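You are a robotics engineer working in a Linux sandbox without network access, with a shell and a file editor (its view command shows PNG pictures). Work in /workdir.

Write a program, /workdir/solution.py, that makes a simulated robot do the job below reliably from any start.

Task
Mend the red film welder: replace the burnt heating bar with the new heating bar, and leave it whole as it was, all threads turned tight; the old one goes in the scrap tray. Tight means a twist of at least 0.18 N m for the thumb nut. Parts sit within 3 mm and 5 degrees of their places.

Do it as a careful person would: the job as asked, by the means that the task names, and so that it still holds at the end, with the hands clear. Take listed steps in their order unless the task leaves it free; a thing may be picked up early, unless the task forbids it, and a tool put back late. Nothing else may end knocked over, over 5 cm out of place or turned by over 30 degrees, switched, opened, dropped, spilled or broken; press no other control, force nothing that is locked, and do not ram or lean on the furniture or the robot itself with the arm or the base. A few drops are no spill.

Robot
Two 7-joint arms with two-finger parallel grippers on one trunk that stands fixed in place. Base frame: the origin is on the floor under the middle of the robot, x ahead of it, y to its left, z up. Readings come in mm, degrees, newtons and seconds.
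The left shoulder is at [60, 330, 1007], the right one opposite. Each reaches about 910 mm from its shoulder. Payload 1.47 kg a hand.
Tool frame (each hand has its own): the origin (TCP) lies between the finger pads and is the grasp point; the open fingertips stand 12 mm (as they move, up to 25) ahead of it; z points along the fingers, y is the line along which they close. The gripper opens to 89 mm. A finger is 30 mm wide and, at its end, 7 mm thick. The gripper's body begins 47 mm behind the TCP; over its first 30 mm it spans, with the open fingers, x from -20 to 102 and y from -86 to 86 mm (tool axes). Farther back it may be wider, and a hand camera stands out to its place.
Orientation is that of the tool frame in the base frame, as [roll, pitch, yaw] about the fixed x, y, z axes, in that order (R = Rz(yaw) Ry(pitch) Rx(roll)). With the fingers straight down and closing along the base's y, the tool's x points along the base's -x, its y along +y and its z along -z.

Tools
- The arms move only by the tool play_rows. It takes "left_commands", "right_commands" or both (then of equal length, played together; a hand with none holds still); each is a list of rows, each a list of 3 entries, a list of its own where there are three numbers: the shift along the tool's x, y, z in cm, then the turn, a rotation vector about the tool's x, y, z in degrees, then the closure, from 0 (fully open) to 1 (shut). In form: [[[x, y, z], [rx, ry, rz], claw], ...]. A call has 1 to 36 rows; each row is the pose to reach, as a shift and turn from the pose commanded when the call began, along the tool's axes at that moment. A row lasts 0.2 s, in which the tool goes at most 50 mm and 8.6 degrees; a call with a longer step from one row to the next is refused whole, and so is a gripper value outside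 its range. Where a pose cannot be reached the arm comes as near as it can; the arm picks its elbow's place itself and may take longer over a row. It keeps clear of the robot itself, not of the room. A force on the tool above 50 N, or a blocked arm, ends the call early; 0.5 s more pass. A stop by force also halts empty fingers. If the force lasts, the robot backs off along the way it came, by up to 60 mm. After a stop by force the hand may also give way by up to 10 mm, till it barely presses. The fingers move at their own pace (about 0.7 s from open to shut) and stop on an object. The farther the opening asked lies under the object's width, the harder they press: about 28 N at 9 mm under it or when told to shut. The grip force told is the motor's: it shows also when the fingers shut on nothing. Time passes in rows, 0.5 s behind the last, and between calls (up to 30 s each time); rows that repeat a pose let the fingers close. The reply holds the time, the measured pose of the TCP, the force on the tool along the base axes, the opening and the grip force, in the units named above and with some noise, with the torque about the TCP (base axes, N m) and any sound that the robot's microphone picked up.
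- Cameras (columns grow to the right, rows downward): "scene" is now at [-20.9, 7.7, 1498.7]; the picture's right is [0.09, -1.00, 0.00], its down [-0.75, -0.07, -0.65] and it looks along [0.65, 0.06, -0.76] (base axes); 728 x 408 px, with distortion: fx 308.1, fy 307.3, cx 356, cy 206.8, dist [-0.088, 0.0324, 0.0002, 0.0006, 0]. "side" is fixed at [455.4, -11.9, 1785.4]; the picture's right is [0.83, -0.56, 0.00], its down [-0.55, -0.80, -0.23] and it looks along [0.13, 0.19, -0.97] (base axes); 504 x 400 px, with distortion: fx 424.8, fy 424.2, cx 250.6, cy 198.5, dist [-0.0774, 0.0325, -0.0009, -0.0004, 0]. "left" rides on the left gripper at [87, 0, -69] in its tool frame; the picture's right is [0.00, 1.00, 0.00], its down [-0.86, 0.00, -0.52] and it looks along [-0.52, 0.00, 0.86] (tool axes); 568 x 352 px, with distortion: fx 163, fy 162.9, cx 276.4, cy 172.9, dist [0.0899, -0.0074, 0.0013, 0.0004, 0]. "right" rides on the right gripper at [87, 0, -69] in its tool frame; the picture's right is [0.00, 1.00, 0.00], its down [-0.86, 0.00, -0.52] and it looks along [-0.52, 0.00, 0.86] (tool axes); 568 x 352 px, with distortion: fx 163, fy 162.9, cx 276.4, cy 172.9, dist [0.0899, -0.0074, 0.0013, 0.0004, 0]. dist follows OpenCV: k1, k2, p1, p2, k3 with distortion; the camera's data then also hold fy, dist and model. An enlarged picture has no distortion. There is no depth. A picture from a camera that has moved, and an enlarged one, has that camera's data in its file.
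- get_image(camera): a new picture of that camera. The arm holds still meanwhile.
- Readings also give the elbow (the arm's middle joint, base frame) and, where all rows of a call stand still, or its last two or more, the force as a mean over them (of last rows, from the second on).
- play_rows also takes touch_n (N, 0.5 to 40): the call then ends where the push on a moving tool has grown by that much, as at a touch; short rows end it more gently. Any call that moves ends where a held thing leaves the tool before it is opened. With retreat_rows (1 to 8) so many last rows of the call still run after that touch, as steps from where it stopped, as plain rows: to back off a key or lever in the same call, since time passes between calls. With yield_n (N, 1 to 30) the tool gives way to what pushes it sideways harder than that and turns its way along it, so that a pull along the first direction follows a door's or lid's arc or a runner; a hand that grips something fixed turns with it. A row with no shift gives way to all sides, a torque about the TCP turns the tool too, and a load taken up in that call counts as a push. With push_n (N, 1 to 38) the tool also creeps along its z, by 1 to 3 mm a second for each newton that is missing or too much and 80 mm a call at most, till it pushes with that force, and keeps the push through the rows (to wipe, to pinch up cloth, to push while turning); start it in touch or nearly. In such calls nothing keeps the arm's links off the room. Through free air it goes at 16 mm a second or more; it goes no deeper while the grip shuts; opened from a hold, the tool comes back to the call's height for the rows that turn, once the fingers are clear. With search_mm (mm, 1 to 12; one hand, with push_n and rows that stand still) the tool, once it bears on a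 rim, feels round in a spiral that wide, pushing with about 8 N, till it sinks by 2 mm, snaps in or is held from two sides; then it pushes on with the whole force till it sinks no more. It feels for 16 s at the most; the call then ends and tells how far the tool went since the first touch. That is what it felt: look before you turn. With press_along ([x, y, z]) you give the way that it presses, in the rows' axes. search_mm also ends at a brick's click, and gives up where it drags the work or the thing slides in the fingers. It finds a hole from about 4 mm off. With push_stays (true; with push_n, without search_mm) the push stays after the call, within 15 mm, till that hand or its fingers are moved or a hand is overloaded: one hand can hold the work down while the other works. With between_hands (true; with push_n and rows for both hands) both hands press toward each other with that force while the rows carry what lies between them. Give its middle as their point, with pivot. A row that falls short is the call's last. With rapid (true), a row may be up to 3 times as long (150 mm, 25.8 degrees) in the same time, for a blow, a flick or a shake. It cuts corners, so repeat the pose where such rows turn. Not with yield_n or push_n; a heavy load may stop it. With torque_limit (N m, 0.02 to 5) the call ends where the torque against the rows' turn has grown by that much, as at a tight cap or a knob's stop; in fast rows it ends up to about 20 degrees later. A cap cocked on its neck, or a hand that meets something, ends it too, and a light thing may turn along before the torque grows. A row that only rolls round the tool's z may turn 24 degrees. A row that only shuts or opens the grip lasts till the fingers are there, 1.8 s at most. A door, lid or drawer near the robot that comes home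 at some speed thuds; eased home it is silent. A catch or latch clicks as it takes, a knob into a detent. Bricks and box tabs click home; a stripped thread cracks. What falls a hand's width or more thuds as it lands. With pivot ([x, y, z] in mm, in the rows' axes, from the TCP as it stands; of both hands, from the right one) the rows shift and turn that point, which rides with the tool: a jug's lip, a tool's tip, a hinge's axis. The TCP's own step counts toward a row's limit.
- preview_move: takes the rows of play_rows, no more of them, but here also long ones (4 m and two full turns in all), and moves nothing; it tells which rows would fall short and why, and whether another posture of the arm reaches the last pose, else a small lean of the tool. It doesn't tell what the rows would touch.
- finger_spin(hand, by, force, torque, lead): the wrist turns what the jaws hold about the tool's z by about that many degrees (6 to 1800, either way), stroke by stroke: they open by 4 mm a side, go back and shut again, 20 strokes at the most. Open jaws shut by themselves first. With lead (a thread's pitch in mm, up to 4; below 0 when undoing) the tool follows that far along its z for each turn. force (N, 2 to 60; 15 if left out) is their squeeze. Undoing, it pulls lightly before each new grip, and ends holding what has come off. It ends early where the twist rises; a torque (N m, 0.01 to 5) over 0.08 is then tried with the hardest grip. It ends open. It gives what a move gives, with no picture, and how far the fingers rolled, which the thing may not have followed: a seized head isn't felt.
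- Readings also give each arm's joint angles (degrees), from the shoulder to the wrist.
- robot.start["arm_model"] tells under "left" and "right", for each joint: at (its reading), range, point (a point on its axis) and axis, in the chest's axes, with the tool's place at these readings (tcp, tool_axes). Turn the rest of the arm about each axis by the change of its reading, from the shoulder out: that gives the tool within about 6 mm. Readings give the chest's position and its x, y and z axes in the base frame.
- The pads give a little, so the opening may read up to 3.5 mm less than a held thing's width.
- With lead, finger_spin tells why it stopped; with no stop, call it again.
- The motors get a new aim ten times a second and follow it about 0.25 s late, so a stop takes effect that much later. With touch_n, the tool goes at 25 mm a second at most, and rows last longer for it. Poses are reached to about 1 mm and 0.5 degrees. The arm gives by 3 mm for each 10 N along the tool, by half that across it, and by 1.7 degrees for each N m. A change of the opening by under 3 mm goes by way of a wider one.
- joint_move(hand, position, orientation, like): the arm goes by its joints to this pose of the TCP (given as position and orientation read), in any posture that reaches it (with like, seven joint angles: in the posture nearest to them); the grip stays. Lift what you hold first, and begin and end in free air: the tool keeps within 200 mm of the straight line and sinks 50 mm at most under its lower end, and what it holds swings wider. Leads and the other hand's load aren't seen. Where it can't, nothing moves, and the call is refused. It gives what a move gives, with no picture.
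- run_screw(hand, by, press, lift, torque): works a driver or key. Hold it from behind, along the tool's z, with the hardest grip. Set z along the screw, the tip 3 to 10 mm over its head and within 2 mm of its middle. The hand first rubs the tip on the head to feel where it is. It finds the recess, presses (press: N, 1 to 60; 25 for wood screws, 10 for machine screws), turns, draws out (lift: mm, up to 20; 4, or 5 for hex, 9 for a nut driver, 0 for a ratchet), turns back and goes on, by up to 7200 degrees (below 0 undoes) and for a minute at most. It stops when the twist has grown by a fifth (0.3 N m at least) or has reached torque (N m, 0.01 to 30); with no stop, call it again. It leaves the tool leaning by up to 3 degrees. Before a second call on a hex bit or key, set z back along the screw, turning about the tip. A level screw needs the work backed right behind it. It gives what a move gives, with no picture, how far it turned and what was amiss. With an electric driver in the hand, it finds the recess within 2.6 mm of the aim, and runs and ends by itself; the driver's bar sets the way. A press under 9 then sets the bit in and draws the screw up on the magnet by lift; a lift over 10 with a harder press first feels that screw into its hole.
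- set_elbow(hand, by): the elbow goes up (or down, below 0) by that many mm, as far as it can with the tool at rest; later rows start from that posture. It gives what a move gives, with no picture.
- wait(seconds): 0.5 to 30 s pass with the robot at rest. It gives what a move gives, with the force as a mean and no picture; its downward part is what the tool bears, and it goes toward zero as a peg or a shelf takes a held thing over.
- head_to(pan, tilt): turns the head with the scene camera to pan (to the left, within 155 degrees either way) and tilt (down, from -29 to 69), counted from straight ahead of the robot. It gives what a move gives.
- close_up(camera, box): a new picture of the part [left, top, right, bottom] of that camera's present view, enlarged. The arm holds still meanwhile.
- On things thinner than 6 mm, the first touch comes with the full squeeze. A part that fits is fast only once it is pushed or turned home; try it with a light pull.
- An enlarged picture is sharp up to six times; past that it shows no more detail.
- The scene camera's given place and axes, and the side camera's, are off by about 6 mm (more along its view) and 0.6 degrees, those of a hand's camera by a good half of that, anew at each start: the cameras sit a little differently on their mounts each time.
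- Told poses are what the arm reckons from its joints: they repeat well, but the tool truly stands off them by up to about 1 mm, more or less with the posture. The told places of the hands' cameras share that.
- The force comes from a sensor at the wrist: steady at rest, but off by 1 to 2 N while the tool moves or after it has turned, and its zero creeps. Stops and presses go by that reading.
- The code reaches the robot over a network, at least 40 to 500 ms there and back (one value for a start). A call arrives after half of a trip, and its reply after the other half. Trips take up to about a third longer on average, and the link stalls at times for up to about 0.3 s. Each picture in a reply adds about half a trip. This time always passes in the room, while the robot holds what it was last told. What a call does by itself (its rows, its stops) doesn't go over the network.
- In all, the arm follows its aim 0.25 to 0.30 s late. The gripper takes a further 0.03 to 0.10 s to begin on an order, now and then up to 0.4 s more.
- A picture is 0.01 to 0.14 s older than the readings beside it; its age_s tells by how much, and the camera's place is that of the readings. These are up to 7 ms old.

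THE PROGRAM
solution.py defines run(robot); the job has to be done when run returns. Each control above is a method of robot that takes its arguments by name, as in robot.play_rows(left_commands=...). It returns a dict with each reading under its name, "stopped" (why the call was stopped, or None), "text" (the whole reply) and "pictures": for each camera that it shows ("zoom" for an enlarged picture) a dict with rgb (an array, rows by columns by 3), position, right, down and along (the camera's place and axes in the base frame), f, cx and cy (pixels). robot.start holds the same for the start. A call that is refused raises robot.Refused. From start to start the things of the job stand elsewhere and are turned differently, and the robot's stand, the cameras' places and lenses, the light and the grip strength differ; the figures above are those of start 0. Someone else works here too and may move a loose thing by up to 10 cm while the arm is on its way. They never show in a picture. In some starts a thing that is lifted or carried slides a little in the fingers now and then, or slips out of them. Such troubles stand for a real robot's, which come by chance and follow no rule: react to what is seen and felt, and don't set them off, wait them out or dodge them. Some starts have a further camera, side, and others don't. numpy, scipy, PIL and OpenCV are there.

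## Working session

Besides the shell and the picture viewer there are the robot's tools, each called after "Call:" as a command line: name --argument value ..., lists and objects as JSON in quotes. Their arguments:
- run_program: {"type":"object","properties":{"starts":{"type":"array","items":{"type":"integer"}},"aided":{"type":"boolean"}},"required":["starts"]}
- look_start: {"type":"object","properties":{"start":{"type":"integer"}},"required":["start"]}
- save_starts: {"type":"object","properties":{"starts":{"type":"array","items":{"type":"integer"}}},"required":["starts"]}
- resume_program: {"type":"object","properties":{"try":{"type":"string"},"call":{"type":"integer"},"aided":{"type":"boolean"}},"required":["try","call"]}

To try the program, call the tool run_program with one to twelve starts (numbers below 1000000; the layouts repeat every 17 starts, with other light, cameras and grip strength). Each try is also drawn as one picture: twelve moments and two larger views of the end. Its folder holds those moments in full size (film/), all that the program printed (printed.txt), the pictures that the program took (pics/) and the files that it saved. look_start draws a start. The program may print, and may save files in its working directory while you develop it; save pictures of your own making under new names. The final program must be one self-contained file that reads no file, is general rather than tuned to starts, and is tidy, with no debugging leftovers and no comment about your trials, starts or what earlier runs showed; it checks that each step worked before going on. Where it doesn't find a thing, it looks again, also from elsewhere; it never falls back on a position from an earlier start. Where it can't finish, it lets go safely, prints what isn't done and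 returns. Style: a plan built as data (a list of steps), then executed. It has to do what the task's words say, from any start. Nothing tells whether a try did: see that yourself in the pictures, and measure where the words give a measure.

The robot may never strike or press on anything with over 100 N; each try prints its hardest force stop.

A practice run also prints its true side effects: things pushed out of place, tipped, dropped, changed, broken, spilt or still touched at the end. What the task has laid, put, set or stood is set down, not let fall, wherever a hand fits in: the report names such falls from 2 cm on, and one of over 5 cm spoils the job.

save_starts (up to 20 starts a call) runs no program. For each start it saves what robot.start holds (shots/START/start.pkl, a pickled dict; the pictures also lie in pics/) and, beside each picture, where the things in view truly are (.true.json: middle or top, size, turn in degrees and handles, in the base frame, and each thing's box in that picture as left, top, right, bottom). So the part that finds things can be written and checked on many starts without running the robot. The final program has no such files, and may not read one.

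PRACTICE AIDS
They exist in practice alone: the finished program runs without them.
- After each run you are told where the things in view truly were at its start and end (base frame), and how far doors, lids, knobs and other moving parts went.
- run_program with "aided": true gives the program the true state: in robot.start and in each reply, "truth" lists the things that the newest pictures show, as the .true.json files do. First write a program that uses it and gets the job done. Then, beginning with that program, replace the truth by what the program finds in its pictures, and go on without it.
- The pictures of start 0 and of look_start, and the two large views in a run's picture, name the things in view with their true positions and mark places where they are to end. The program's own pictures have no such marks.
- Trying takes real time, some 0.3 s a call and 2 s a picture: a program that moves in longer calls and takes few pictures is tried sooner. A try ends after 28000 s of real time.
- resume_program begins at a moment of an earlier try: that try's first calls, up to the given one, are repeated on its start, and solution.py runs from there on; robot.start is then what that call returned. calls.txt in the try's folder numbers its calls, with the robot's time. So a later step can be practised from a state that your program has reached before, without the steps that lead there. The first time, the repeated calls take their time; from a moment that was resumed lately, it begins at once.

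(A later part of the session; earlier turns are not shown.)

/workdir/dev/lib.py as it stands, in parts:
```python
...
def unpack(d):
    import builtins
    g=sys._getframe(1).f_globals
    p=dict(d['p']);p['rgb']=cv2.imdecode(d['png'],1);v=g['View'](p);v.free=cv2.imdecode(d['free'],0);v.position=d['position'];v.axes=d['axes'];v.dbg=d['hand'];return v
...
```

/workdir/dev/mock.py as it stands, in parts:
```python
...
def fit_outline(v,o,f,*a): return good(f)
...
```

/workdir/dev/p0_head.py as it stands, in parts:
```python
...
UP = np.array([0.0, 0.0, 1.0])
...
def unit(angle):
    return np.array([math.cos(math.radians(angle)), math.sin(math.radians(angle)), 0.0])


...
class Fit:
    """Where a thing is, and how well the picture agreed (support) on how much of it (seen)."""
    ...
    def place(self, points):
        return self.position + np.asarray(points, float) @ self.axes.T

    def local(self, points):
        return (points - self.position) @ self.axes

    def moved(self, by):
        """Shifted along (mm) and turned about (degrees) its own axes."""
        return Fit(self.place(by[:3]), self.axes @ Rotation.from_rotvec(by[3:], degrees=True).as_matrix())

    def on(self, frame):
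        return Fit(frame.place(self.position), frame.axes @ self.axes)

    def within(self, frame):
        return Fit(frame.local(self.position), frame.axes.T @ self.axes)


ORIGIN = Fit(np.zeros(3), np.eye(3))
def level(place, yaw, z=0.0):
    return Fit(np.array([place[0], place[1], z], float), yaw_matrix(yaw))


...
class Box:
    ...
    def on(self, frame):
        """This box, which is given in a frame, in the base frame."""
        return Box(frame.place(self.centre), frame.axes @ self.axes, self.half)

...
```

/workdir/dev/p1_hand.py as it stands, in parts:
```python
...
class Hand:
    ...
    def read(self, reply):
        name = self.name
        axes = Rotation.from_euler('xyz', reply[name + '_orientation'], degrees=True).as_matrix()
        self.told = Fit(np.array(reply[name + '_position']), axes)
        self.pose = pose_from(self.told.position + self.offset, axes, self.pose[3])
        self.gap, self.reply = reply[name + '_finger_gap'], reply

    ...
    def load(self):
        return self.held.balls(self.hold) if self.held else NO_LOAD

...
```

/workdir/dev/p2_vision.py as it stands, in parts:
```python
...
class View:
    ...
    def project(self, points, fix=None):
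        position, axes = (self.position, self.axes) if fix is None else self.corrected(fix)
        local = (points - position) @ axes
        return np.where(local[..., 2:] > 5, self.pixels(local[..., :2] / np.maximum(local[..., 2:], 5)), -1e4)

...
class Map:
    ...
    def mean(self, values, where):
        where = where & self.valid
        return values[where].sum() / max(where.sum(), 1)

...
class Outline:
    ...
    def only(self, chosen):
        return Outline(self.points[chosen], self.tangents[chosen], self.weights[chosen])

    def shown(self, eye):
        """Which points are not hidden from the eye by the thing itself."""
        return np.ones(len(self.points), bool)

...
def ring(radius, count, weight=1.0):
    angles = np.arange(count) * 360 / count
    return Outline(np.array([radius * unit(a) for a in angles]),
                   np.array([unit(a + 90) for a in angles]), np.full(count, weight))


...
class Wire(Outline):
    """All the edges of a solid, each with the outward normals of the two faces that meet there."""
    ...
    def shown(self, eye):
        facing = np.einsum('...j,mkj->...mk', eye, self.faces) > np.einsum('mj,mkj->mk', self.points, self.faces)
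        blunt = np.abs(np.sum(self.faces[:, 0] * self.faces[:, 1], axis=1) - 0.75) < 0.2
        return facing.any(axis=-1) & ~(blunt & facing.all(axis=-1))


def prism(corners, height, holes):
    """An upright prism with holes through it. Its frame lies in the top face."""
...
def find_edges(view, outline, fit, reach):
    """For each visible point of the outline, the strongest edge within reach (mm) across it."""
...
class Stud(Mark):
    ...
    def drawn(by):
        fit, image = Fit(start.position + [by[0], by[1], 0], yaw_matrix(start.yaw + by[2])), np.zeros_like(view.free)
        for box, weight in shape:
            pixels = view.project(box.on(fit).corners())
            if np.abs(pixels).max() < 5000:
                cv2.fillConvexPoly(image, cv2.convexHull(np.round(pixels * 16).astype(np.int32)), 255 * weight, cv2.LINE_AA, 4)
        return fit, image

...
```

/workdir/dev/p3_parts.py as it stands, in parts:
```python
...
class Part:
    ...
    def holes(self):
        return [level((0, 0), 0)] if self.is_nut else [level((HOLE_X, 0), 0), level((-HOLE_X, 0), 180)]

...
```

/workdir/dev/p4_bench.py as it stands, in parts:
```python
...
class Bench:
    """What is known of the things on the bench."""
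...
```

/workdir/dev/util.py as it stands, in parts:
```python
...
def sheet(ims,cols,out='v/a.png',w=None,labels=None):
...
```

View /workdir/v/a.png

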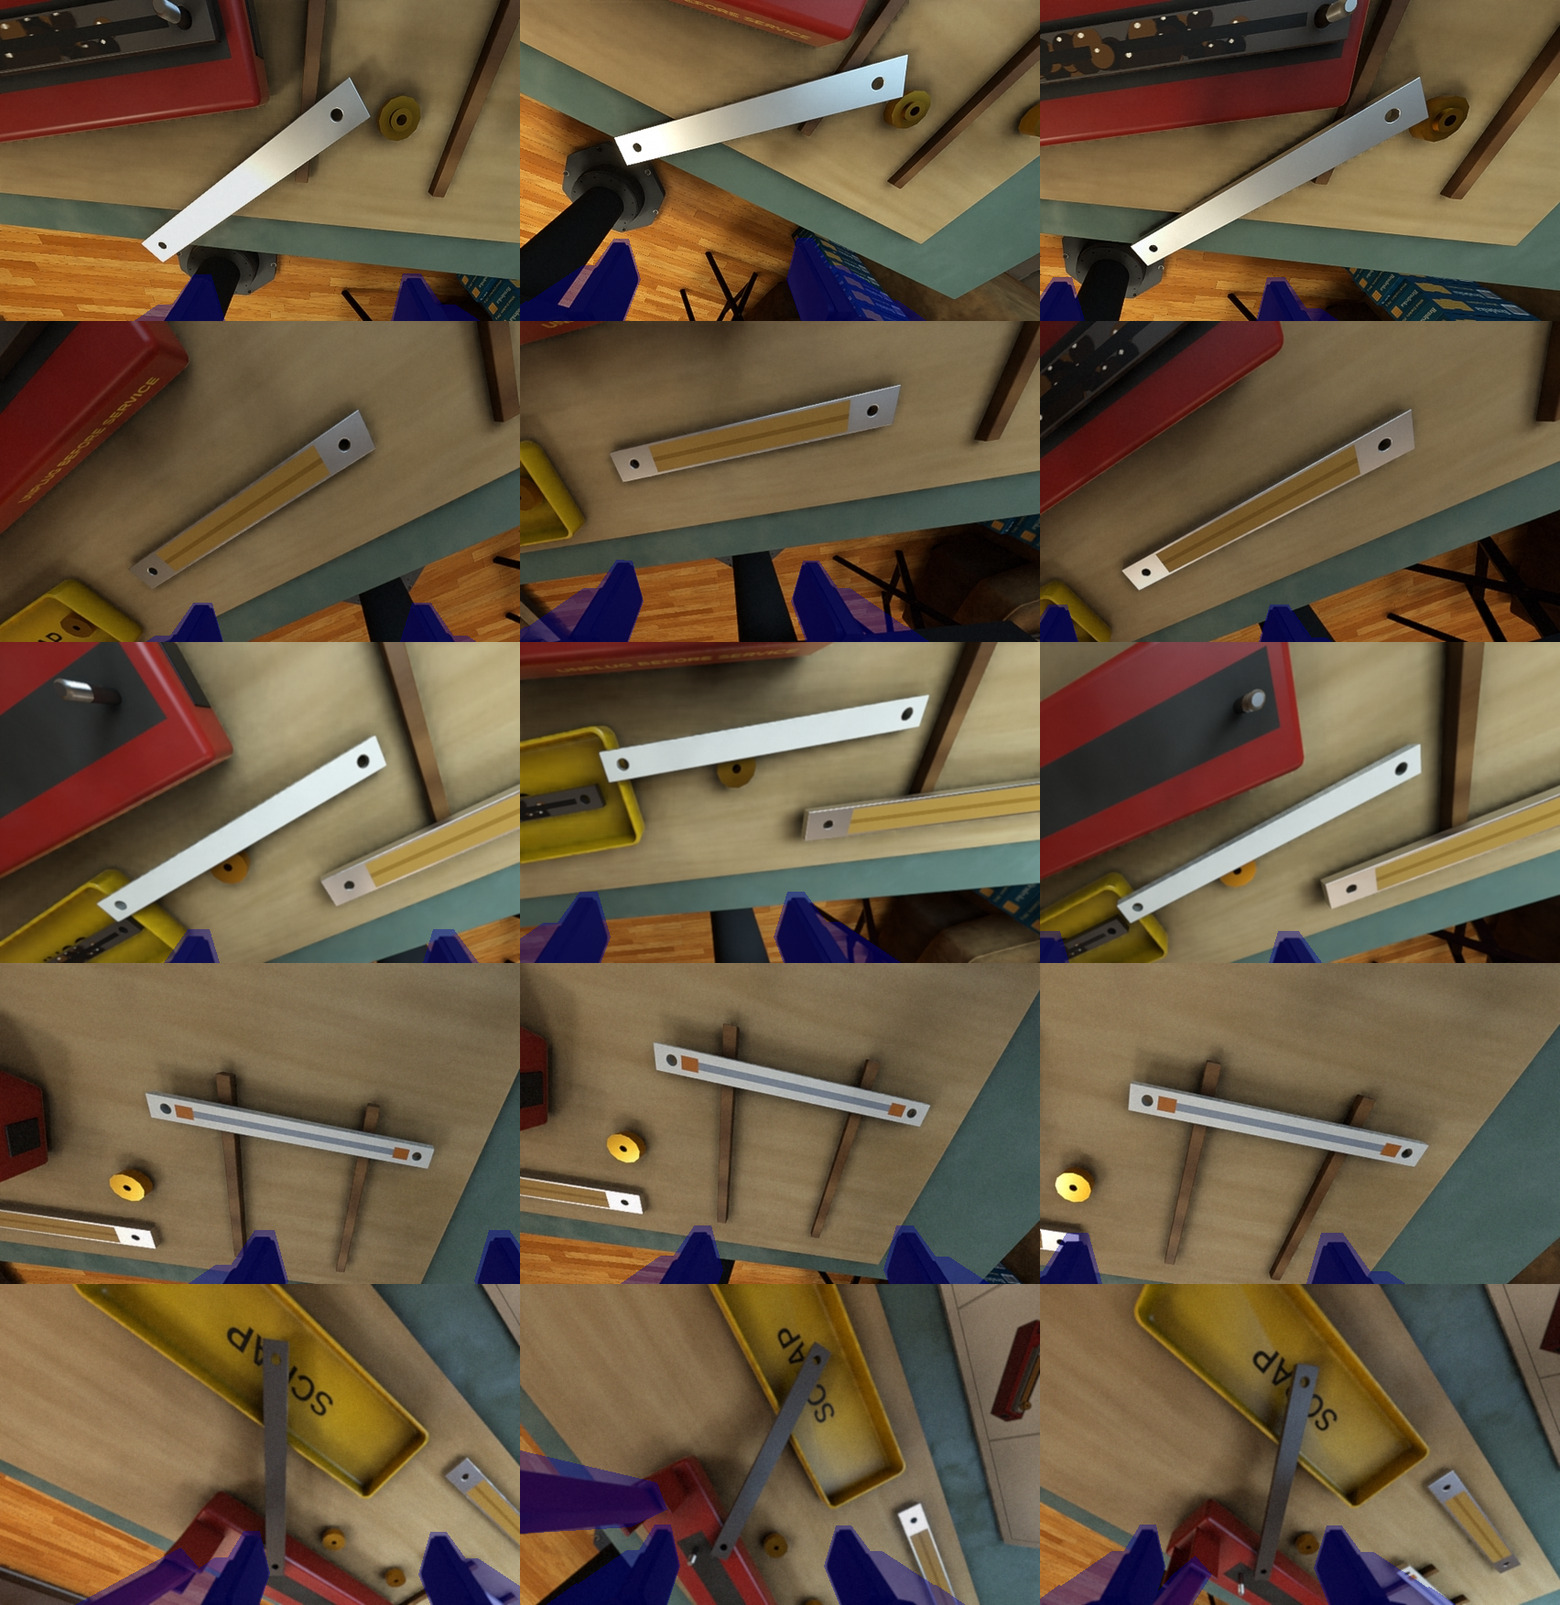

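```bash
cd /workdir; cat > dev/ds.py <<'E'
import pickle, glob, numpy as np
def dataset(prefixes=('021',)):
    out=[]
    for pre in prefixes:
        for f in sorted(glob.glob(f'runs/{pre}_*/log.pkl')):
            run=f.split('/')[1]
            for k,(n,t,a,r) in enumerate(pickle.load(open(f,'rb'))):
                if n=='search_pose' and a[1]:
                    S=a[1]; T=S['truth']; near=S['near'][1]
                    d=np.hypot(*(np.array(T['centre'])-near)[:2]) if T else 999
                    out.append(dict(id=f"{run.replace('_start','s')}#{k}",views=a[0],S=S,T=T,d=d,fit=r))
    return out
E
./py <<'E'
from dev.lib import *; from dev.ds import *
D=dataset(); print(len(D))
pickle.dump(D,open('/tmp/ds.pkl','wb'))
for e in D:
    nut='nut' in e['S']['part']
    if e['d']<(30 if nut else 70):
        f=e['fit']; c=f[1]-f[2][:,2]*(7 if nut else 4)
        print(e['id'],e['S']['part'][:9],'d%.0f'%e['d'],e['T']['centre'],e['T']['tilt'],'err',(c-e['T']['centre']).round(0),'s%.2f/%.2f'%f[3:5])
E
```

```text
403
021s18#24 outer thu d4 [553.0, -176.0, 754.0] 90 err [ 0. -2. -1.] s0.46/0.85
021s18#32 outer thu d29 [553.0, -176.0, 754.0] 90 err [ 16. -20.  -4.] s0.35/0.87
021s18#33 outer thu d13 [553.0, -176.0, 754.0] 90 err [ 0. -2. -1.] s0.54/0.87
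021s18#37 outer thu d28 [553.0, -176.0, 754.0] 90 err [ 1. -2.  1.] s0.45/0.85
021s18#38 outer thu d16 [553.0, -176.0, 754.0] 90 err [-0. -2. -2.] s0.44/0.87
021s18#55 outer thu d5 [553.0, -176.0, 754.0] 90 err [ 0. -2. -1.] s0.46/0.87
021s18#63 outer thu d28 [553.0, -176.0, 754.0] 90 err [ 18. -21.  -2.] s0.34/0.85
021s18#68 outer thu d4 [553.0, -176.0, 754.0] 90 err [ 0. -2. -0.] s0.53/0.85
021s18#69 outer thu d20 [553.0, -176.0, 754.0] 90 err [ 0. -3. -1.] s0.53/0.87
021s18#85 outer thu d5 [553.0, -176.0, 754.0] 90 err [-0. -2. -0.] s0.45/0.85
021s18#93 outer thu d12 [553.0, -176.0, 754.0] 90 err [ 0. -3. -1.] s0.54/0.87
021s18#99 outer thu d18 [553.0, -176.0, 754.0] 90 err [ 0. -2. -0.] s0.55/0.85
021s18#100 outer thu d3 [553.0, -176.0, 754.0] 90 err [ 0. -2. -0.] s0.57/0.87
021s18#115 outer thu d4 [553.0, -176.0, 754.0] 90 err [ 0. -2. -1.] s0.49/0.85
021s18#123 outer thu d28 [553.0, -176.0, 754.0] 90 err [ 15. -20.  -3.] s0.37/0.85
021s18#124 outer thu d11 [553.0, -176.0, 754.0] 90 err [ 0. -3. -1.] s0.54/0.87
021s18#128 outer thu d16 [553.0, -176.0, 754.0] 90 err [ 17. -20.   3.] s0.41/0.85
021s18#130 outer thu d18 [553.0, -176.0, 754.0] 90 err [ 0. -2. -0.] s0.53/0.85
021s18#146 outer thu d15 [553.0, -176.0, 754.0] 90 err [ 1. -2. -0.] s0.52/0.85
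021s18#154 outer thu d12 [553.0, -176.0, 754.0] 90 err [-0. -1. -1.] s0.39/0.87
021s18#155 outer thu d29 [553.0, -176.0, 754.0] 90 err [ 22. -21.   9.] s0.38/0.87
021s18#159 outer thu d28 [553.0, -176.0, 754.0] 90 err [ 1. -2. -0.] s0.54/0.87
021s18#161 outer thu d3 [553.0, -176.0, 754.0] 90 err [ 0. -2. -0.] s0.52/0.87
021s19#23 outer thu d2 [679.0, -32.0, 753.0] 153 err [ 0. -3. -5.] s0.49/0.66
021s19#30 outer thu d2 [679.0, -32.0, 753.0] 153 err [ 0. -3. -4.] s0.55/0.66
021s19#66 outer thu d2 [679.0, -32.0, 753.0] 153 err [ 1. -3. -4.] s0.52/0.66
021s21#23 outer thu d7 [704.0, -366.0, 747.0] 180 err [ 1.  1. -4.] s0.65/0.69
021s21#31 bar cover d2 [638.0, -253.0, 749.0] 174 err [ 1.  1. -0.] s0.80/0.61
021s22#30 burnt hea d67 [591.0, 252.0, 769.0] 0 err [-66. -14.  24.] s0.32/0.61
021s22#44 burnt hea d2 [591.0, 252.0, 769.0] 0 err [ 1. -2. -0.] s0.63/0.61
021s22#64 new heati d5 [709.0, -204.0, 754.0] 0 err [1. 1. 1.] s0.76/0.61
021s22#77 thumb nut d1 [699.0, 466.0, 747.0] 0 err [ 1. -0.  1.] s0.61/0.69
021s23#25 thumb nut d18 [727.0, 295.0, 813.0] 58 err [-0. -0.  0.] s0.64/0.64
021s24#24 thumb nut d1 [589.0, 218.0, 751.0] 0 err [-1.  0. -1.] s0.61/0.67
021s24#30 bar cover d1 [599.0, 16.0, 744.0] 0 err [-1.  1. -1.] s0.67/0.61
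021s25#25 thumb nut d2 [542.0, 311.0, 751.0] 180 err [ 1.  0. -4.] s0.65/0.69
021s25#49 new heati d36 [603.0, -98.0, 754.0] 1 err [2. 0. 5.] s0.76/0.76
021s26#24 outer thu d3 [448.0, -486.0, 747.0] 0 err [ 1.  0. -1.] s0.59/0.70
021s26#31 outer thu d4 [448.0, -486.0, 747.0] 0 err [ 1.  0. -0.] s0.64/0.67
021s26#36 thumb nut d4 [523.0, -403.0, 747.0] 0 err [ 2. -0. -0.] s0.65/0.67
021s26#42 bar cover d4 [538.0, -614.0, 744.0] 0 err [ 1. -1. -1.] s0.43/0.61
021s26#45 bar cover d11 [538.0, -614.0, 744.0] 0 err [ 2. -0. -2.] s0.47/0.61
021s26#49 bar cover d5 [538.0, -614.0, 744.0] 0 err [ 1. -1. -1.] s0.44/0.61
021s26#50 bar cover d22 [538.0, -614.0, 744.0] 0 err [ 2. -1.  0.] s0.49/0.61
021s26#74 burnt hea d0 [621.0, -355.0, 775.0] 169 err [ 1. -0. -1.] s0.59/0.76
021s26#77 burnt hea d30 [621.0, -355.0, 775.0] 169 err [2. 1. 3.] s0.38/0.76
021s26#81 burnt hea d0 [621.0, -355.0, 775.0] 169 err [ 1. -0. -1.] s0.56/0.76
021s26#83 burnt hea d36 [621.0, -355.0, 775.0] 169 err [-20.   9.  46.] s0.31/0.66
021s26#105 burnt hea d10 [621.0, -355.0, 775.0] 169 err [ 1. -0. -1.] s0.58/0.76
021s26#108 burnt hea d30 [621.0, -355.0, 775.0] 169 err [ 1.  0. -1.] s0.59/0.76
021s26#113 burnt hea d0 [621.0, -355.0, 775.0] 169 err [ 1.  0. -0.] s0.58/0.76
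021s26#114 burnt hea d36 [621.0, -355.0, 775.0] 169 err [-25.  13.  14.] s0.36/0.66
021s26#137 burnt hea d1 [621.0, -355.0, 775.0] 169 err [ 1.  0. -0.] s0.58/0.76
021s26#139 burnt hea d30 [621.0, -355.0, 775.0] 169 err [ 1. -0. -1.] s0.57/0.76
021s26#143 burnt hea d37 [621.0, -355.0, 775.0] 169 err [-43.  -7.   6.] s0.29/0.61
021s26#166 burnt hea d1 [621.0, -355.0, 775.0] 169 err [ 1. -0. -1.] s0.60/0.76
021s28#23 outer thu d2 [634.0, 52.0, 747.0] 0 err [ 0. -0. -0.] s0.75/0.67
021s28#25 thumb nut d1 [739.0, 216.0, 813.0] 0 err [1. 0. 0.] s0.60/0.69
021s28#30 bar cover d1 [734.0, 121.0, 796.0] 0 err [ 1. -0.  0.] s0.69/0.61
021s28#40 burnt hea d32 [595.0, 240.0, 769.0] 0 err [ -8. -24.  44.] s0.39/0.85
021s28#41 burnt hea d49 [595.0, 240.0, 769.0] 0 err [-13.   8. -15.] s0.47/0.57
021s28#45 burnt hea d16 [595.0, 240.0, 769.0] 0 err [ 1. -1. -0.] s0.61/0.70
021s28#56 new heati d1 [651.0, 33.0, 757.0] 173 err [1. 0. 0.] s0.65/0.61
021s28#70 thumb nut d1 [593.0, 329.0, 752.0] 14 err [ 1. -1.  0.] s0.66/0.64
021s29#24 outer thu d17 [618.0, -134.0, 747.0] 180 err [-2.  2. -4.] s0.46/0.67
021s29#30 outer thu d5 [618.0, -134.0, 747.0] 180 err [-0.  2. -4.] s0.65/0.69
021s29#45 thumb nut d4 [546.0, 112.0, 747.0] 180 err [ 0.  0. -4.] s0.55/0.69
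021s29#52 thumb nut d5 [546.0, 112.0, 747.0] 180 err [ 1.  0. -4.] s0.57/0.69
021s29#76 thumb nut d3 [546.0, 112.0, 747.0] 180 err [ 0.  0. -4.] s0.63/0.69
021s29#82 bar cover d1 [549.0, -64.0, 744.0] 0 err [-0.  2. -1.] s0.67/0.61
021s29#95 burnt hea d6 [612.0, 92.0, 761.0] 9 err [-0.  2. -5.] s0.39/0.61
021s3#20 outer thu d1 [744.0, 63.0, 813.0] 0 err [1. 1. 0.] s0.54/0.72
021s3#24 outer thu d3 [744.0, 63.0, 813.0] 0 err [1. 1. 0.] s0.54/0.69
021s3#27 outer thu d1 [744.0, 63.0, 813.0] 0 err [1. 1. 0.] s0.49/0.72
021s3#31 outer thu d10 [744.0, 63.0, 813.0] 0 err [ 1.  1. -0.] s0.54/0.69
021s3#38 outer thu d8 [744.0, 63.0, 813.0] 0 err [1. 1. 0.] s0.55/0.69
021s3#52 outer thu d1 [744.0, 63.0, 813.0] 0 err [ 1.  1. -0.] s0.50/0.69
021s3#56 outer thu d2 [744.0, 63.0, 813.0] 0 err [1. 1. 0.] s0.52/0.69
021s3#59 outer thu d1 [744.0, 63.0, 813.0] 0 err [1. 1. 0.] s0.52/0.67
021s3#63 outer thu d9 [744.0, 63.0, 813.0] 0 err [ 1.  1. -0.] s0.57/0.69
021s3#65 outer thu d20 [744.0, 63.0, 813.0] 0 err [23. 10. 12.] s0.50/0.88
021s3#71 outer thu d8 [744.0, 63.0, 813.0] 0 err [1. 1. 0.] s0.56/0.69
021s3#84 outer thu d1 [744.0, 63.0, 813.0] 0 err [1. 1. 0.] s0.50/0.67
021s3#88 outer thu d6 [744.0, 63.0, 813.0] 0 err [ 1.  1. -0.] s0.59/0.69
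021s3#91 outer thu d1 [744.0, 63.0, 813.0] 0 err [1. 1. 1.] s0.52/0.69
021s3#95 outer thu d9 [744.0, 63.0, 813.0] 0 err [ 1.  1. -0.] s0.54/0.69
021s3#102 outer thu d7 [744.0, 63.0, 813.0] 0 err [1. 1. 0.] s0.52/0.67
021s3#116 outer thu d1 [744.0, 63.0, 813.0] 0 err [1. 1. 1.] s0.48/0.67
021s3#120 outer thu d2 [744.0, 63.0, 813.0] 0 err [ 1.  1. -0.] s0.55/0.69
021s3#123 outer thu d1 [744.0, 63.0, 813.0] 0 err [ 1.  1. -0.] s0.50/0.67
021s3#127 outer thu d10 [744.0, 63.0, 813.0] 0 err [ 1.  1. -0.] s0.53/0.69
021s3#134 outer thu d8 [744.0, 63.0, 813.0] 0 err [1. 1. 1.] s0.58/0.67
021s3#148 outer thu d1 [744.0, 63.0, 813.0] 0 err [1. 1. 0.] s0.53/0.67
021s3#152 outer thu d2 [744.0, 63.0, 813.0] 0 err [1. 1. 1.] s0.49/0.69
021s3#155 outer thu d1 [744.0, 63.0, 813.0] 0 err [1. 2. 0.] s0.51/0.69
021s3#159 outer thu d10 [744.0, 63.0, 813.0] 0 err [1. 1. 0.] s0.48/0.69
021s3#166 outer thu d6 [744.0, 63.0, 813.0] 0 err [1. 1. 0.] s0.60/0.69
021s3#167 outer thu d25 [744.0, 63.0, 813.0] 0 err [ 1. 35. -5.] s0.46/0.64
021s33#19 outer thu d1 [731.0, 32.0, 813.0] 0 err [ 1. -0.  1.] s0.68/0.69
021s33#29 bar cover d2 [637.0, 37.0, 744.0] 0 err [1. 1. 0.] s0.70/0.61
021s33#49 new heati d11 [693.0, -207.0, 754.0] 0 err [0. 2. 1.] s0.68/0.61
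021s33#61 bar cover d8 [666.0, 101.0, 781.0] 17 err [1. 1. 0.] s0.64/0.66
021s33#71 thumb nut d3 [556.0, -185.0, 752.0] 154 err [ 1.  0. -2.] s0.48/0.66
021s33#72 thumb nut d27 [556.0, -185.0, 752.0] 154 err [12.  1.  2.] s0.41/0.60
021s33#78 thumb nut d19 [556.0, -185.0, 752.0] 154 err [ 1.  0. -2.] s0.51/0.70
021s33#80 thumb nut d20 [556.0, -185.0, 752.0] 154 err [ 0.  2. -0.] s0.38/0.72
021s33#92 thumb nut d22 [556.0, -185.0, 752.0] 154 err [ 2.  1. -1.] s0.40/0.68
021s33#102 thumb nut d3 [556.0, -185.0, 752.0] 154 err [ 1.  1. -1.] s0.45/0.70
021s33#103 thumb nut d18 [556.0, -185.0, 752.0] 154 err [ 1.  1. -1.] s0.38/0.70
021s33#110 thumb nut d19 [556.0, -185.0, 752.0] 154 err [ 1.  0. -2.] s0.51/0.68
021s33#123 thumb nut d4 [556.0, -185.0, 752.0] 154 err [ 1.  1. -1.] s0.41/0.70
021s33#133 thumb nut d3 [556.0, -185.0, 752.0] 154 err [ 1.  1. -1.] s0.44/0.70
021s33#134 thumb nut d17 [556.0, -185.0, 752.0] 154 err [ 1.  1. -1.] s0.44/0.70
021s33#140 thumb nut d19 [556.0, -185.0, 752.0] 154 err [ 1.  0. -2.] s0.47/0.68
021s33#164 thumb nut d3 [556.0, -185.0, 752.0] 154 err [ 1.  0. -1.] s0.47/0.70
021s33#165 thumb nut d17 [556.0, -185.0, 752.0] 154 err [ 1.  0. -2.] s0.49/0.70
021s33#166 thumb nut d28 [556.0, -185.0, 752.0] 154 err [14. -1. -2.] s0.45/0.62
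021s33#171 thumb nut d19 [556.0, -185.0, 752.0] 154 err [ 1.  0. -3.] s0.46/0.66
021s33#184 thumb nut d5 [556.0, -185.0, 752.0] 154 err [ 1.  0. -2.] s0.41/0.70
021s33#185 thumb nut d22 [556.0, -185.0, 752.0] 154 err [ 1.  0. -2.] s0.44/0.66
021s33#195 thumb nut d3 [556.0, -185.0, 752.0] 154 err [ 1.  1. -1.] s0.41/0.70
021s33#196 thumb nut d17 [556.0, -185.0, 752.0] 154 err [ 1.  0. -3.] s0.46/0.66
021s33#202 thumb nut d19 [556.0, -185.0, 752.0] 154 err [ 1.  0. -2.] s0.49/0.66
021s33#204 thumb nut d19 [556.0, -185.0, 752.0] 154 err [ 0.  2. -0.] s0.42/0.72
```

```bash
cd /workdir; cat > dev/t_cls.py <<'E'
from dev.lib import *; load('p0_head','p2_vision','p1_hand','p3_parts','p4_bench')
D=pickle.load(open('/tmp/ds.pkl','rb')); B=Bench(); P={p.name:p for p in B.parts}
def nutwire(r=6.0,h=4.0):
    w=prism([14*unit(a)[:2] for a in range(0,360,30)],14-h,[])
    def add(w,o,face):
        return Wire(np.vstack([w.points,o.points]),np.vstack([w.tangents,o.tangents]),np.append(w.weights,o.weights),np.vstack([w.faces,np.tile([face,face],(len(o.points),1,1))]))
    w=add(w,ring(3.3,12),UP); w=add(w,(ring(3.3,12)+ring(r,16)).on(level((0,0),0,-14)),-UP)
    return w
import collections
st=collections.defaultdict(list); seen=set()
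for e in D:
    part=P[e['S']['part']]; f=Fit(*e['fit'][1:3])
    if not e['T'] or np.abs(f.place([0,0,-part.size[2]/2])-e['T']['centre']).max()>3 or e['T']['tilt']>100 and part.is_nut: continue
    key=(e['id'].split('#')[0],tuple(e['T']['centre']))
    if key in seen: continue
    seen.add(key)
    views=[unpack(v) for v in e['views']]; w=nutwire() if part.is_nut else part.wire
    levers=np.append(np.ones(3),[57.3/np.linalg.norm(np.cross(w.points,a),axis=1).max() for a in np.eye(3)])
    f=fit_outline(views,w,f,2*levers,(1,.7,.5)); line=collections.defaultdict(list)
    for v in views:
        px,ac,sc,sure,ins=find_edges(v,w,f,0.5); miss=np.abs(((v.project(f.place(w.points))-px)*ac).sum(1)/sc); ok=sure*(miss<1.5*np.maximum(.15,.35/sc))
        eye=f.local(v.position); facing=np.einsum('j,mkj->mk',eye,w.faces)>np.einsum('mj,mkj->mk',w.points,w.faces)
        hole=(w.faces[:,0]==w.faces[:,1]).all(1); vert=np.abs(w.tangents[:,2])>.9
        cls=np.where(hole,'hole',np.where(vert,'vert',np.where(facing.all(1),'crease',np.where(facing[:,0],'topsil','sidesil'))))
        for c in set(cls):
            m=(cls==c)&ins
            if m.any(): st[part.is_nut,c].append(ok[m].mean()); line[c].append(ok[m].mean())
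    print(e['id'],part.name[:6],'%.2f->%.2f'%(e['fit'][3],f.support),' '.join('%s %.2f'%(c,np.mean(line[c])) for c in sorted(line)))
for k in sorted(st): print(k,np.round(np.percentile(st[k],[10,50,90]),2))
E
python3 dev/t_cls.py
```

```text
021s18#24 outer  0.46->0.58 crease 0.70 hole 0.51 sidesil 0.56 topsil 0.66 vert 0.23
021s21#31 bar co 0.80->0.80 crease 0.96 hole 0.51 sidesil 0.86 topsil 0.89 vert 0.84
021s22#44 burnt  0.63->0.62 crease 0.46 hole 0.69 sidesil 0.41 topsil 0.67 vert 0.48
021s22#64 new he 0.76->0.75 crease 0.66 hole 0.47 sidesil 0.99 topsil 0.92 vert 0.80
021s22#77 thumb  0.61->0.65 crease 0.87 hole 0.58 sidesil 0.82 topsil 0.57 vert 0.71
021s23#25 thumb  0.64->0.82 crease 0.88 hole 0.81 sidesil 0.83 topsil 0.82 vert 0.71
021s24#24 thumb  0.61->0.63 crease 0.66 hole 0.58 sidesil 0.73 topsil 0.65 vert 0.70
021s24#30 bar co 0.67->0.65 crease 0.97 hole 0.28 sidesil 0.62 topsil 0.86 vert 0.49
021s26#24 outer  0.59->0.63 crease 0.80 hole 0.41 sidesil 0.83 topsil 0.65 vert 0.71
021s26#36 thumb  0.65->0.73 crease 0.80 hole 0.36 sidesil 0.88 topsil 0.77 vert 0.85
021s26#42 bar co 0.43->0.44 crease 0.31 hole 0.33 sidesil 0.22 topsil 0.68 vert 0.72
021s26#74 burnt  0.59->0.59 crease 0.64 hole 0.31 sidesil 0.48 topsil 0.78 vert 0.67
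021s28#23 outer  0.75->0.79 crease 0.85 hole 0.50 sidesil 0.90 topsil 0.96 vert 0.00
021s28#25 thumb  0.60->0.68 crease 0.82 hole 0.47 sidesil 0.86 topsil 0.76 vert 0.48
021s28#30 bar co 0.69->0.66 crease 0.99 hole 0.42 sidesil 0.79 topsil 0.76 vert 0.49
021s28#45 burnt  0.61->0.57 crease 0.74 hole 0.57 sidesil 0.36 topsil 0.51 vert 0.65
021s28#56 new he 0.65->0.64 crease 0.56 hole 0.25 sidesil 0.99 topsil 0.81 vert 0.36
021s28#70 thumb  0.66->0.70 crease 0.82 hole 0.41 sidesil 0.78 topsil 0.76 vert 0.85
021s29#82 bar co 0.67->0.61 crease 0.50 hole 0.33 sidesil 0.88 topsil 0.74 vert 0.45
021s3#20 outer  0.54->0.59 crease 0.80 hole 0.27 sidesil 0.63 topsil 0.67 vert 0.46
021s33#19 outer  0.68->0.80 crease 0.88 hole 0.64 sidesil 0.85 topsil 0.82 vert 0.61
021s33#29 bar co 0.70->0.70 crease 0.96 hole 0.25 sidesil 0.60 topsil 0.95 vert 0.60
021s33#49 new he 0.68->0.65 crease 0.88 hole 0.28 sidesil 0.93 topsil 0.73 vert 0.33
021s33#61 bar co 0.64->0.66 crease 0.86 hole 0.44 sidesil 0.29 topsil 0.92 vert 0.40
(False, np.str_('crease')) [0.28 0.86 1.  ]
(False, np.str_('hole')) [0.24 0.37 0.62]
(False, np.str_('sidesil')) [0.09 0.73 1.  ]
(False, np.str_('topsil')) [0.53 0.83 0.99]
(False, np.str_('vert')) [0.   0.59 0.99]
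(True, np.str_('crease')) [0.7  0.81 0.93]
(True, np.str_('hole')) [0.17 0.5  0.91]
(True, np.str_('sidesil')) [0.55 0.8  0.96]
(True, np.str_('topsil')) [0.37 0.82 0.94]
(True, np.str_('vert')) [0.   0.59 0.96]
```

```bash
cd /workdir; cat > dev/t_cls2.py <<'E'
exec(open('dev/t_cls.py').read().split('import collections')[0])
seen=set(); ims=[]
for e in D:
    part=P[e['S']['part']]; f=Fit(*e['fit'][1:3])
    if not e['T'] or np.abs(f.place([0,0,-part.size[2]/2])-e['T']['centre']).max()>5: continue
    key=(e['id'].split('#')[0],tuple(e['T']['centre']))
    if key in seen: continue
    seen.add(key)
    views=[unpack(v) for v in e['views']]; w=nutwire() if part.is_nut else part.wire
    if part.is_nut and e['T']['tilt']>100: f=f.moved([0,0,-10,180,0,0])
    levers=np.append(np.ones(3),[57.3/np.linalg.norm(np.cross(w.points,a),axis=1).max() for a in np.eye(3)])
    f=fit_outline(views,w,f,2*levers,(1,.7,.5))
    per=[fit_outline([v],w,f,0.5*levers,(.7,.5)) for v in views]
    res=[]
    for v,g in zip(views,per):
        px,ac,sc,sure,ins=find_edges(v,w,g,1.0); hole=(w.faces[:,0]==w.faces[:,1]).all(1)&ins&(sure>.5)
        # radius of the found edge
        c=np.where(np.abs(w.points[:,:1])>50,np.sign(w.points[:,:1])*95,0)*[1,0,0]+w.points*[0,0,1]
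        r0=np.linalg.norm(w.points-c,axis=1); p0=v.project(g.place(w.points)); pc=v.project(g.place(c))
        res+=[(a,b) for a,b in zip(r0[hole].round(1),(r0*np.linalg.norm(px-pc,axis=1)/np.linalg.norm(p0-pc,axis=1))[hole])]
    res=np.array(res)
    print(e['id'],part.name[:6],e['T']['tilt'],'%.2f->%.2f'%(e['fit'][3],f.support),np.round([g.support for g in per],2),(f.place([0,0,-part.size[2]/2])-e['T']['centre']).round(0),{float(r):np.percentile(res[res[:,0]==r,1],[25,50,75]).round(2).tolist() for r in set(res[:,0])})
    if len(ims)<12 and e['id'] in ('021s26#42','021s28#56','021s3#20','021s29#95'):
        for v,g in zip(views,per):
            ww=w.only(w.shown(g.local(v.position))); h=part.holes[0]
            ims.append(drawn(v,ww.on(ORIGIN.within(h)),[h.on(g)],crop=24,scale=6))
sheet(ims,6,w=260)
E
python3 dev/t_cls2.py
```

```text
021s18#24 outer  90 0.46->0.58 [0.67 0.86 0.65] [ 0. -2. -1.] {3.3: [3.09, 3.16, 3.31], 6.0: [5.81, 5.99, 6.06]}
021s19#23 outer  153 0.49->0.50 [0.6  0.69 0.56] [ 0. -1. -1.] {3.3: [2.81, 3.04, 3.2], 6.0: [6.55, 6.75, 6.86]}
021s21#23 outer  180 0.65->0.64 [0.69 0.63 0.73] [1. 1. 0.] {3.3: [3.05, 3.14, 3.22], 6.0: [6.79, 6.87, 6.89]}
021s21#31 bar co 174 0.80->0.80 [0.78 0.89 0.83] [ 1.  1. -0.] {3.8: [3.29, 3.46, 3.65]}
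021s22#44 burnt  0 0.63->0.62 [0.74 0.62 0.78] [ 1. -2. -0.] {3.8: [3.48, 3.65, 3.77]}
021s22#64 new he 0 0.76->0.75 [0.79 0.65 0.85] [1. 1. 1.] {3.8: [3.31, 3.48, 3.56]}
021s22#77 thumb  0 0.61->0.65 [0.88 0.83 0.93] [ 1. -0.  1.] {3.3: [3.05, 3.14, 3.19]}
021s23#25 thumb  58 0.64->0.82 [0.9  0.92 0.78] [-0. -0.  0.] {3.3: [3.13, 3.2, 3.31]}
021s24#24 thumb  0 0.61->0.63 [0.86 0.72 0.88] [-1.  0. -1.] {3.3: [3.0, 3.07, 3.14]}
021s24#30 bar co 0 0.67->0.65 [0.75 0.71 0.57] [-1.  1. -1.] {3.8: [3.12, 3.27, 3.49]}
021s25#25 thumb  180 0.65->0.64 [0.73 0.56 0.79] [ 1.  0. -0.] {3.3: [3.01, 3.12, 3.2], 6.0: [6.83, 6.9, 6.95]}
021s25#49 new he 1 0.76->0.75 [0.82 0.59 0.76] [2. 0. 5.] {3.8: [3.45, 3.51, 3.59]}
021s26#24 outer  0 0.59->0.63 [0.72 0.78 0.82] [ 1.  0. -1.] {3.3: [2.87, 2.97, 3.13]}
021s26#36 thumb  0 0.65->0.73 [0.71 0.8  0.76] [ 1. -0. -1.] {3.3: [2.9, 2.99, 3.09]}
021s26#42 bar co 0 0.43->0.44 [0.39 0.53 0.37] [ 1. -1. -1.] {3.8: [3.04, 3.48, 3.87]}
021s26#74 burnt  169 0.59->0.59 [0.47 0.52 0.75] [ 1. -0. -0.] {3.8: [2.63, 3.19, 3.46]}
021s28#23 outer  0 0.75->0.79 [0.88 0.72 0.76] [ 0. -0. -0.] {3.3: [2.92, 3.05, 3.12]}
021s28#25 thumb  0 0.60->0.68 [0.77 0.58 0.81] [ 1. -0.  0.] {3.3: [2.97, 3.05, 3.11]}
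021s28#30 bar co 0 0.69->0.66 [0.71 0.52 0.78] [ 1. -0. -0.] {3.8: [3.36, 3.8, 4.09]}
021s28#45 burnt  0 0.61->0.57 [0.69 0.59 0.54] [ 1. -1. -0.] {3.8: [3.4, 3.61, 3.75]}
021s28#56 new he 173 0.65->0.64 [0.58 0.58 0.72] [1. 0. 0.] {3.8: [3.15, 3.29, 3.51]}
021s28#70 thumb  14 0.66->0.70 [0.67 0.81 0.  ] [ 1. -1.  0.] {3.3: [2.87, 3.01, 3.09]}
021s29#24 outer  180 0.46->0.50 [0.73 0.67 0.71] [-1.  2. -0.] {3.3: [3.02, 3.12, 3.17], 6.0: [6.83, 6.87, 6.93]}
021s29#45 thumb  180 0.55->0.56 [0.71 0.54 0.64] [ 0.  0. -0.] {3.3: [2.87, 2.96, 3.08], 6.0: [6.76, 6.85, 6.9]}
021s29#82 bar co 0 0.67->0.61 [0.75 0.63 0.68] [-0.  2. -1.] {3.8: [3.2, 3.41, 3.64]}
021s29#95 burnt  9 0.39->0.44 [0.46 0.38 0.59] [-0.  2. -4.] {3.8: [3.42, 3.72, 3.92]}
021s3#20 outer  0 0.54->0.59 [0.68 0.45 0.62] [1. 1. 0.] {3.3: [2.86, 2.98, 3.08]}
021s33#19 outer  0 0.68->0.80 [0.8  0.74 0.83] [ 1. -0.  1.] {3.3: [3.04, 3.12, 3.15]}
021s33#29 bar co 0 0.70->0.70 [0.75 0.64 0.6 ] [1. 1. 0.] {3.8: [3.16, 3.3, 3.54]}
021s33#49 new he 0 0.68->0.65 [0.71 0.59 0.65] [0. 2. 1.] {3.8: [3.06, 3.25, 3.48]}
021s33#61 bar co 17 0.64->0.66 [0.75 0.6  0.71] [1. 1. 0.] {3.8: [3.15, 3.4, 3.67]}
021s33#71 thumb  154 0.48->0.44 [0.58 0.57 0.57] [1. 2. 1.] {3.3: [2.78, 3.03, 3.25], 6.0: [6.54, 6.73, 6.78]}
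```

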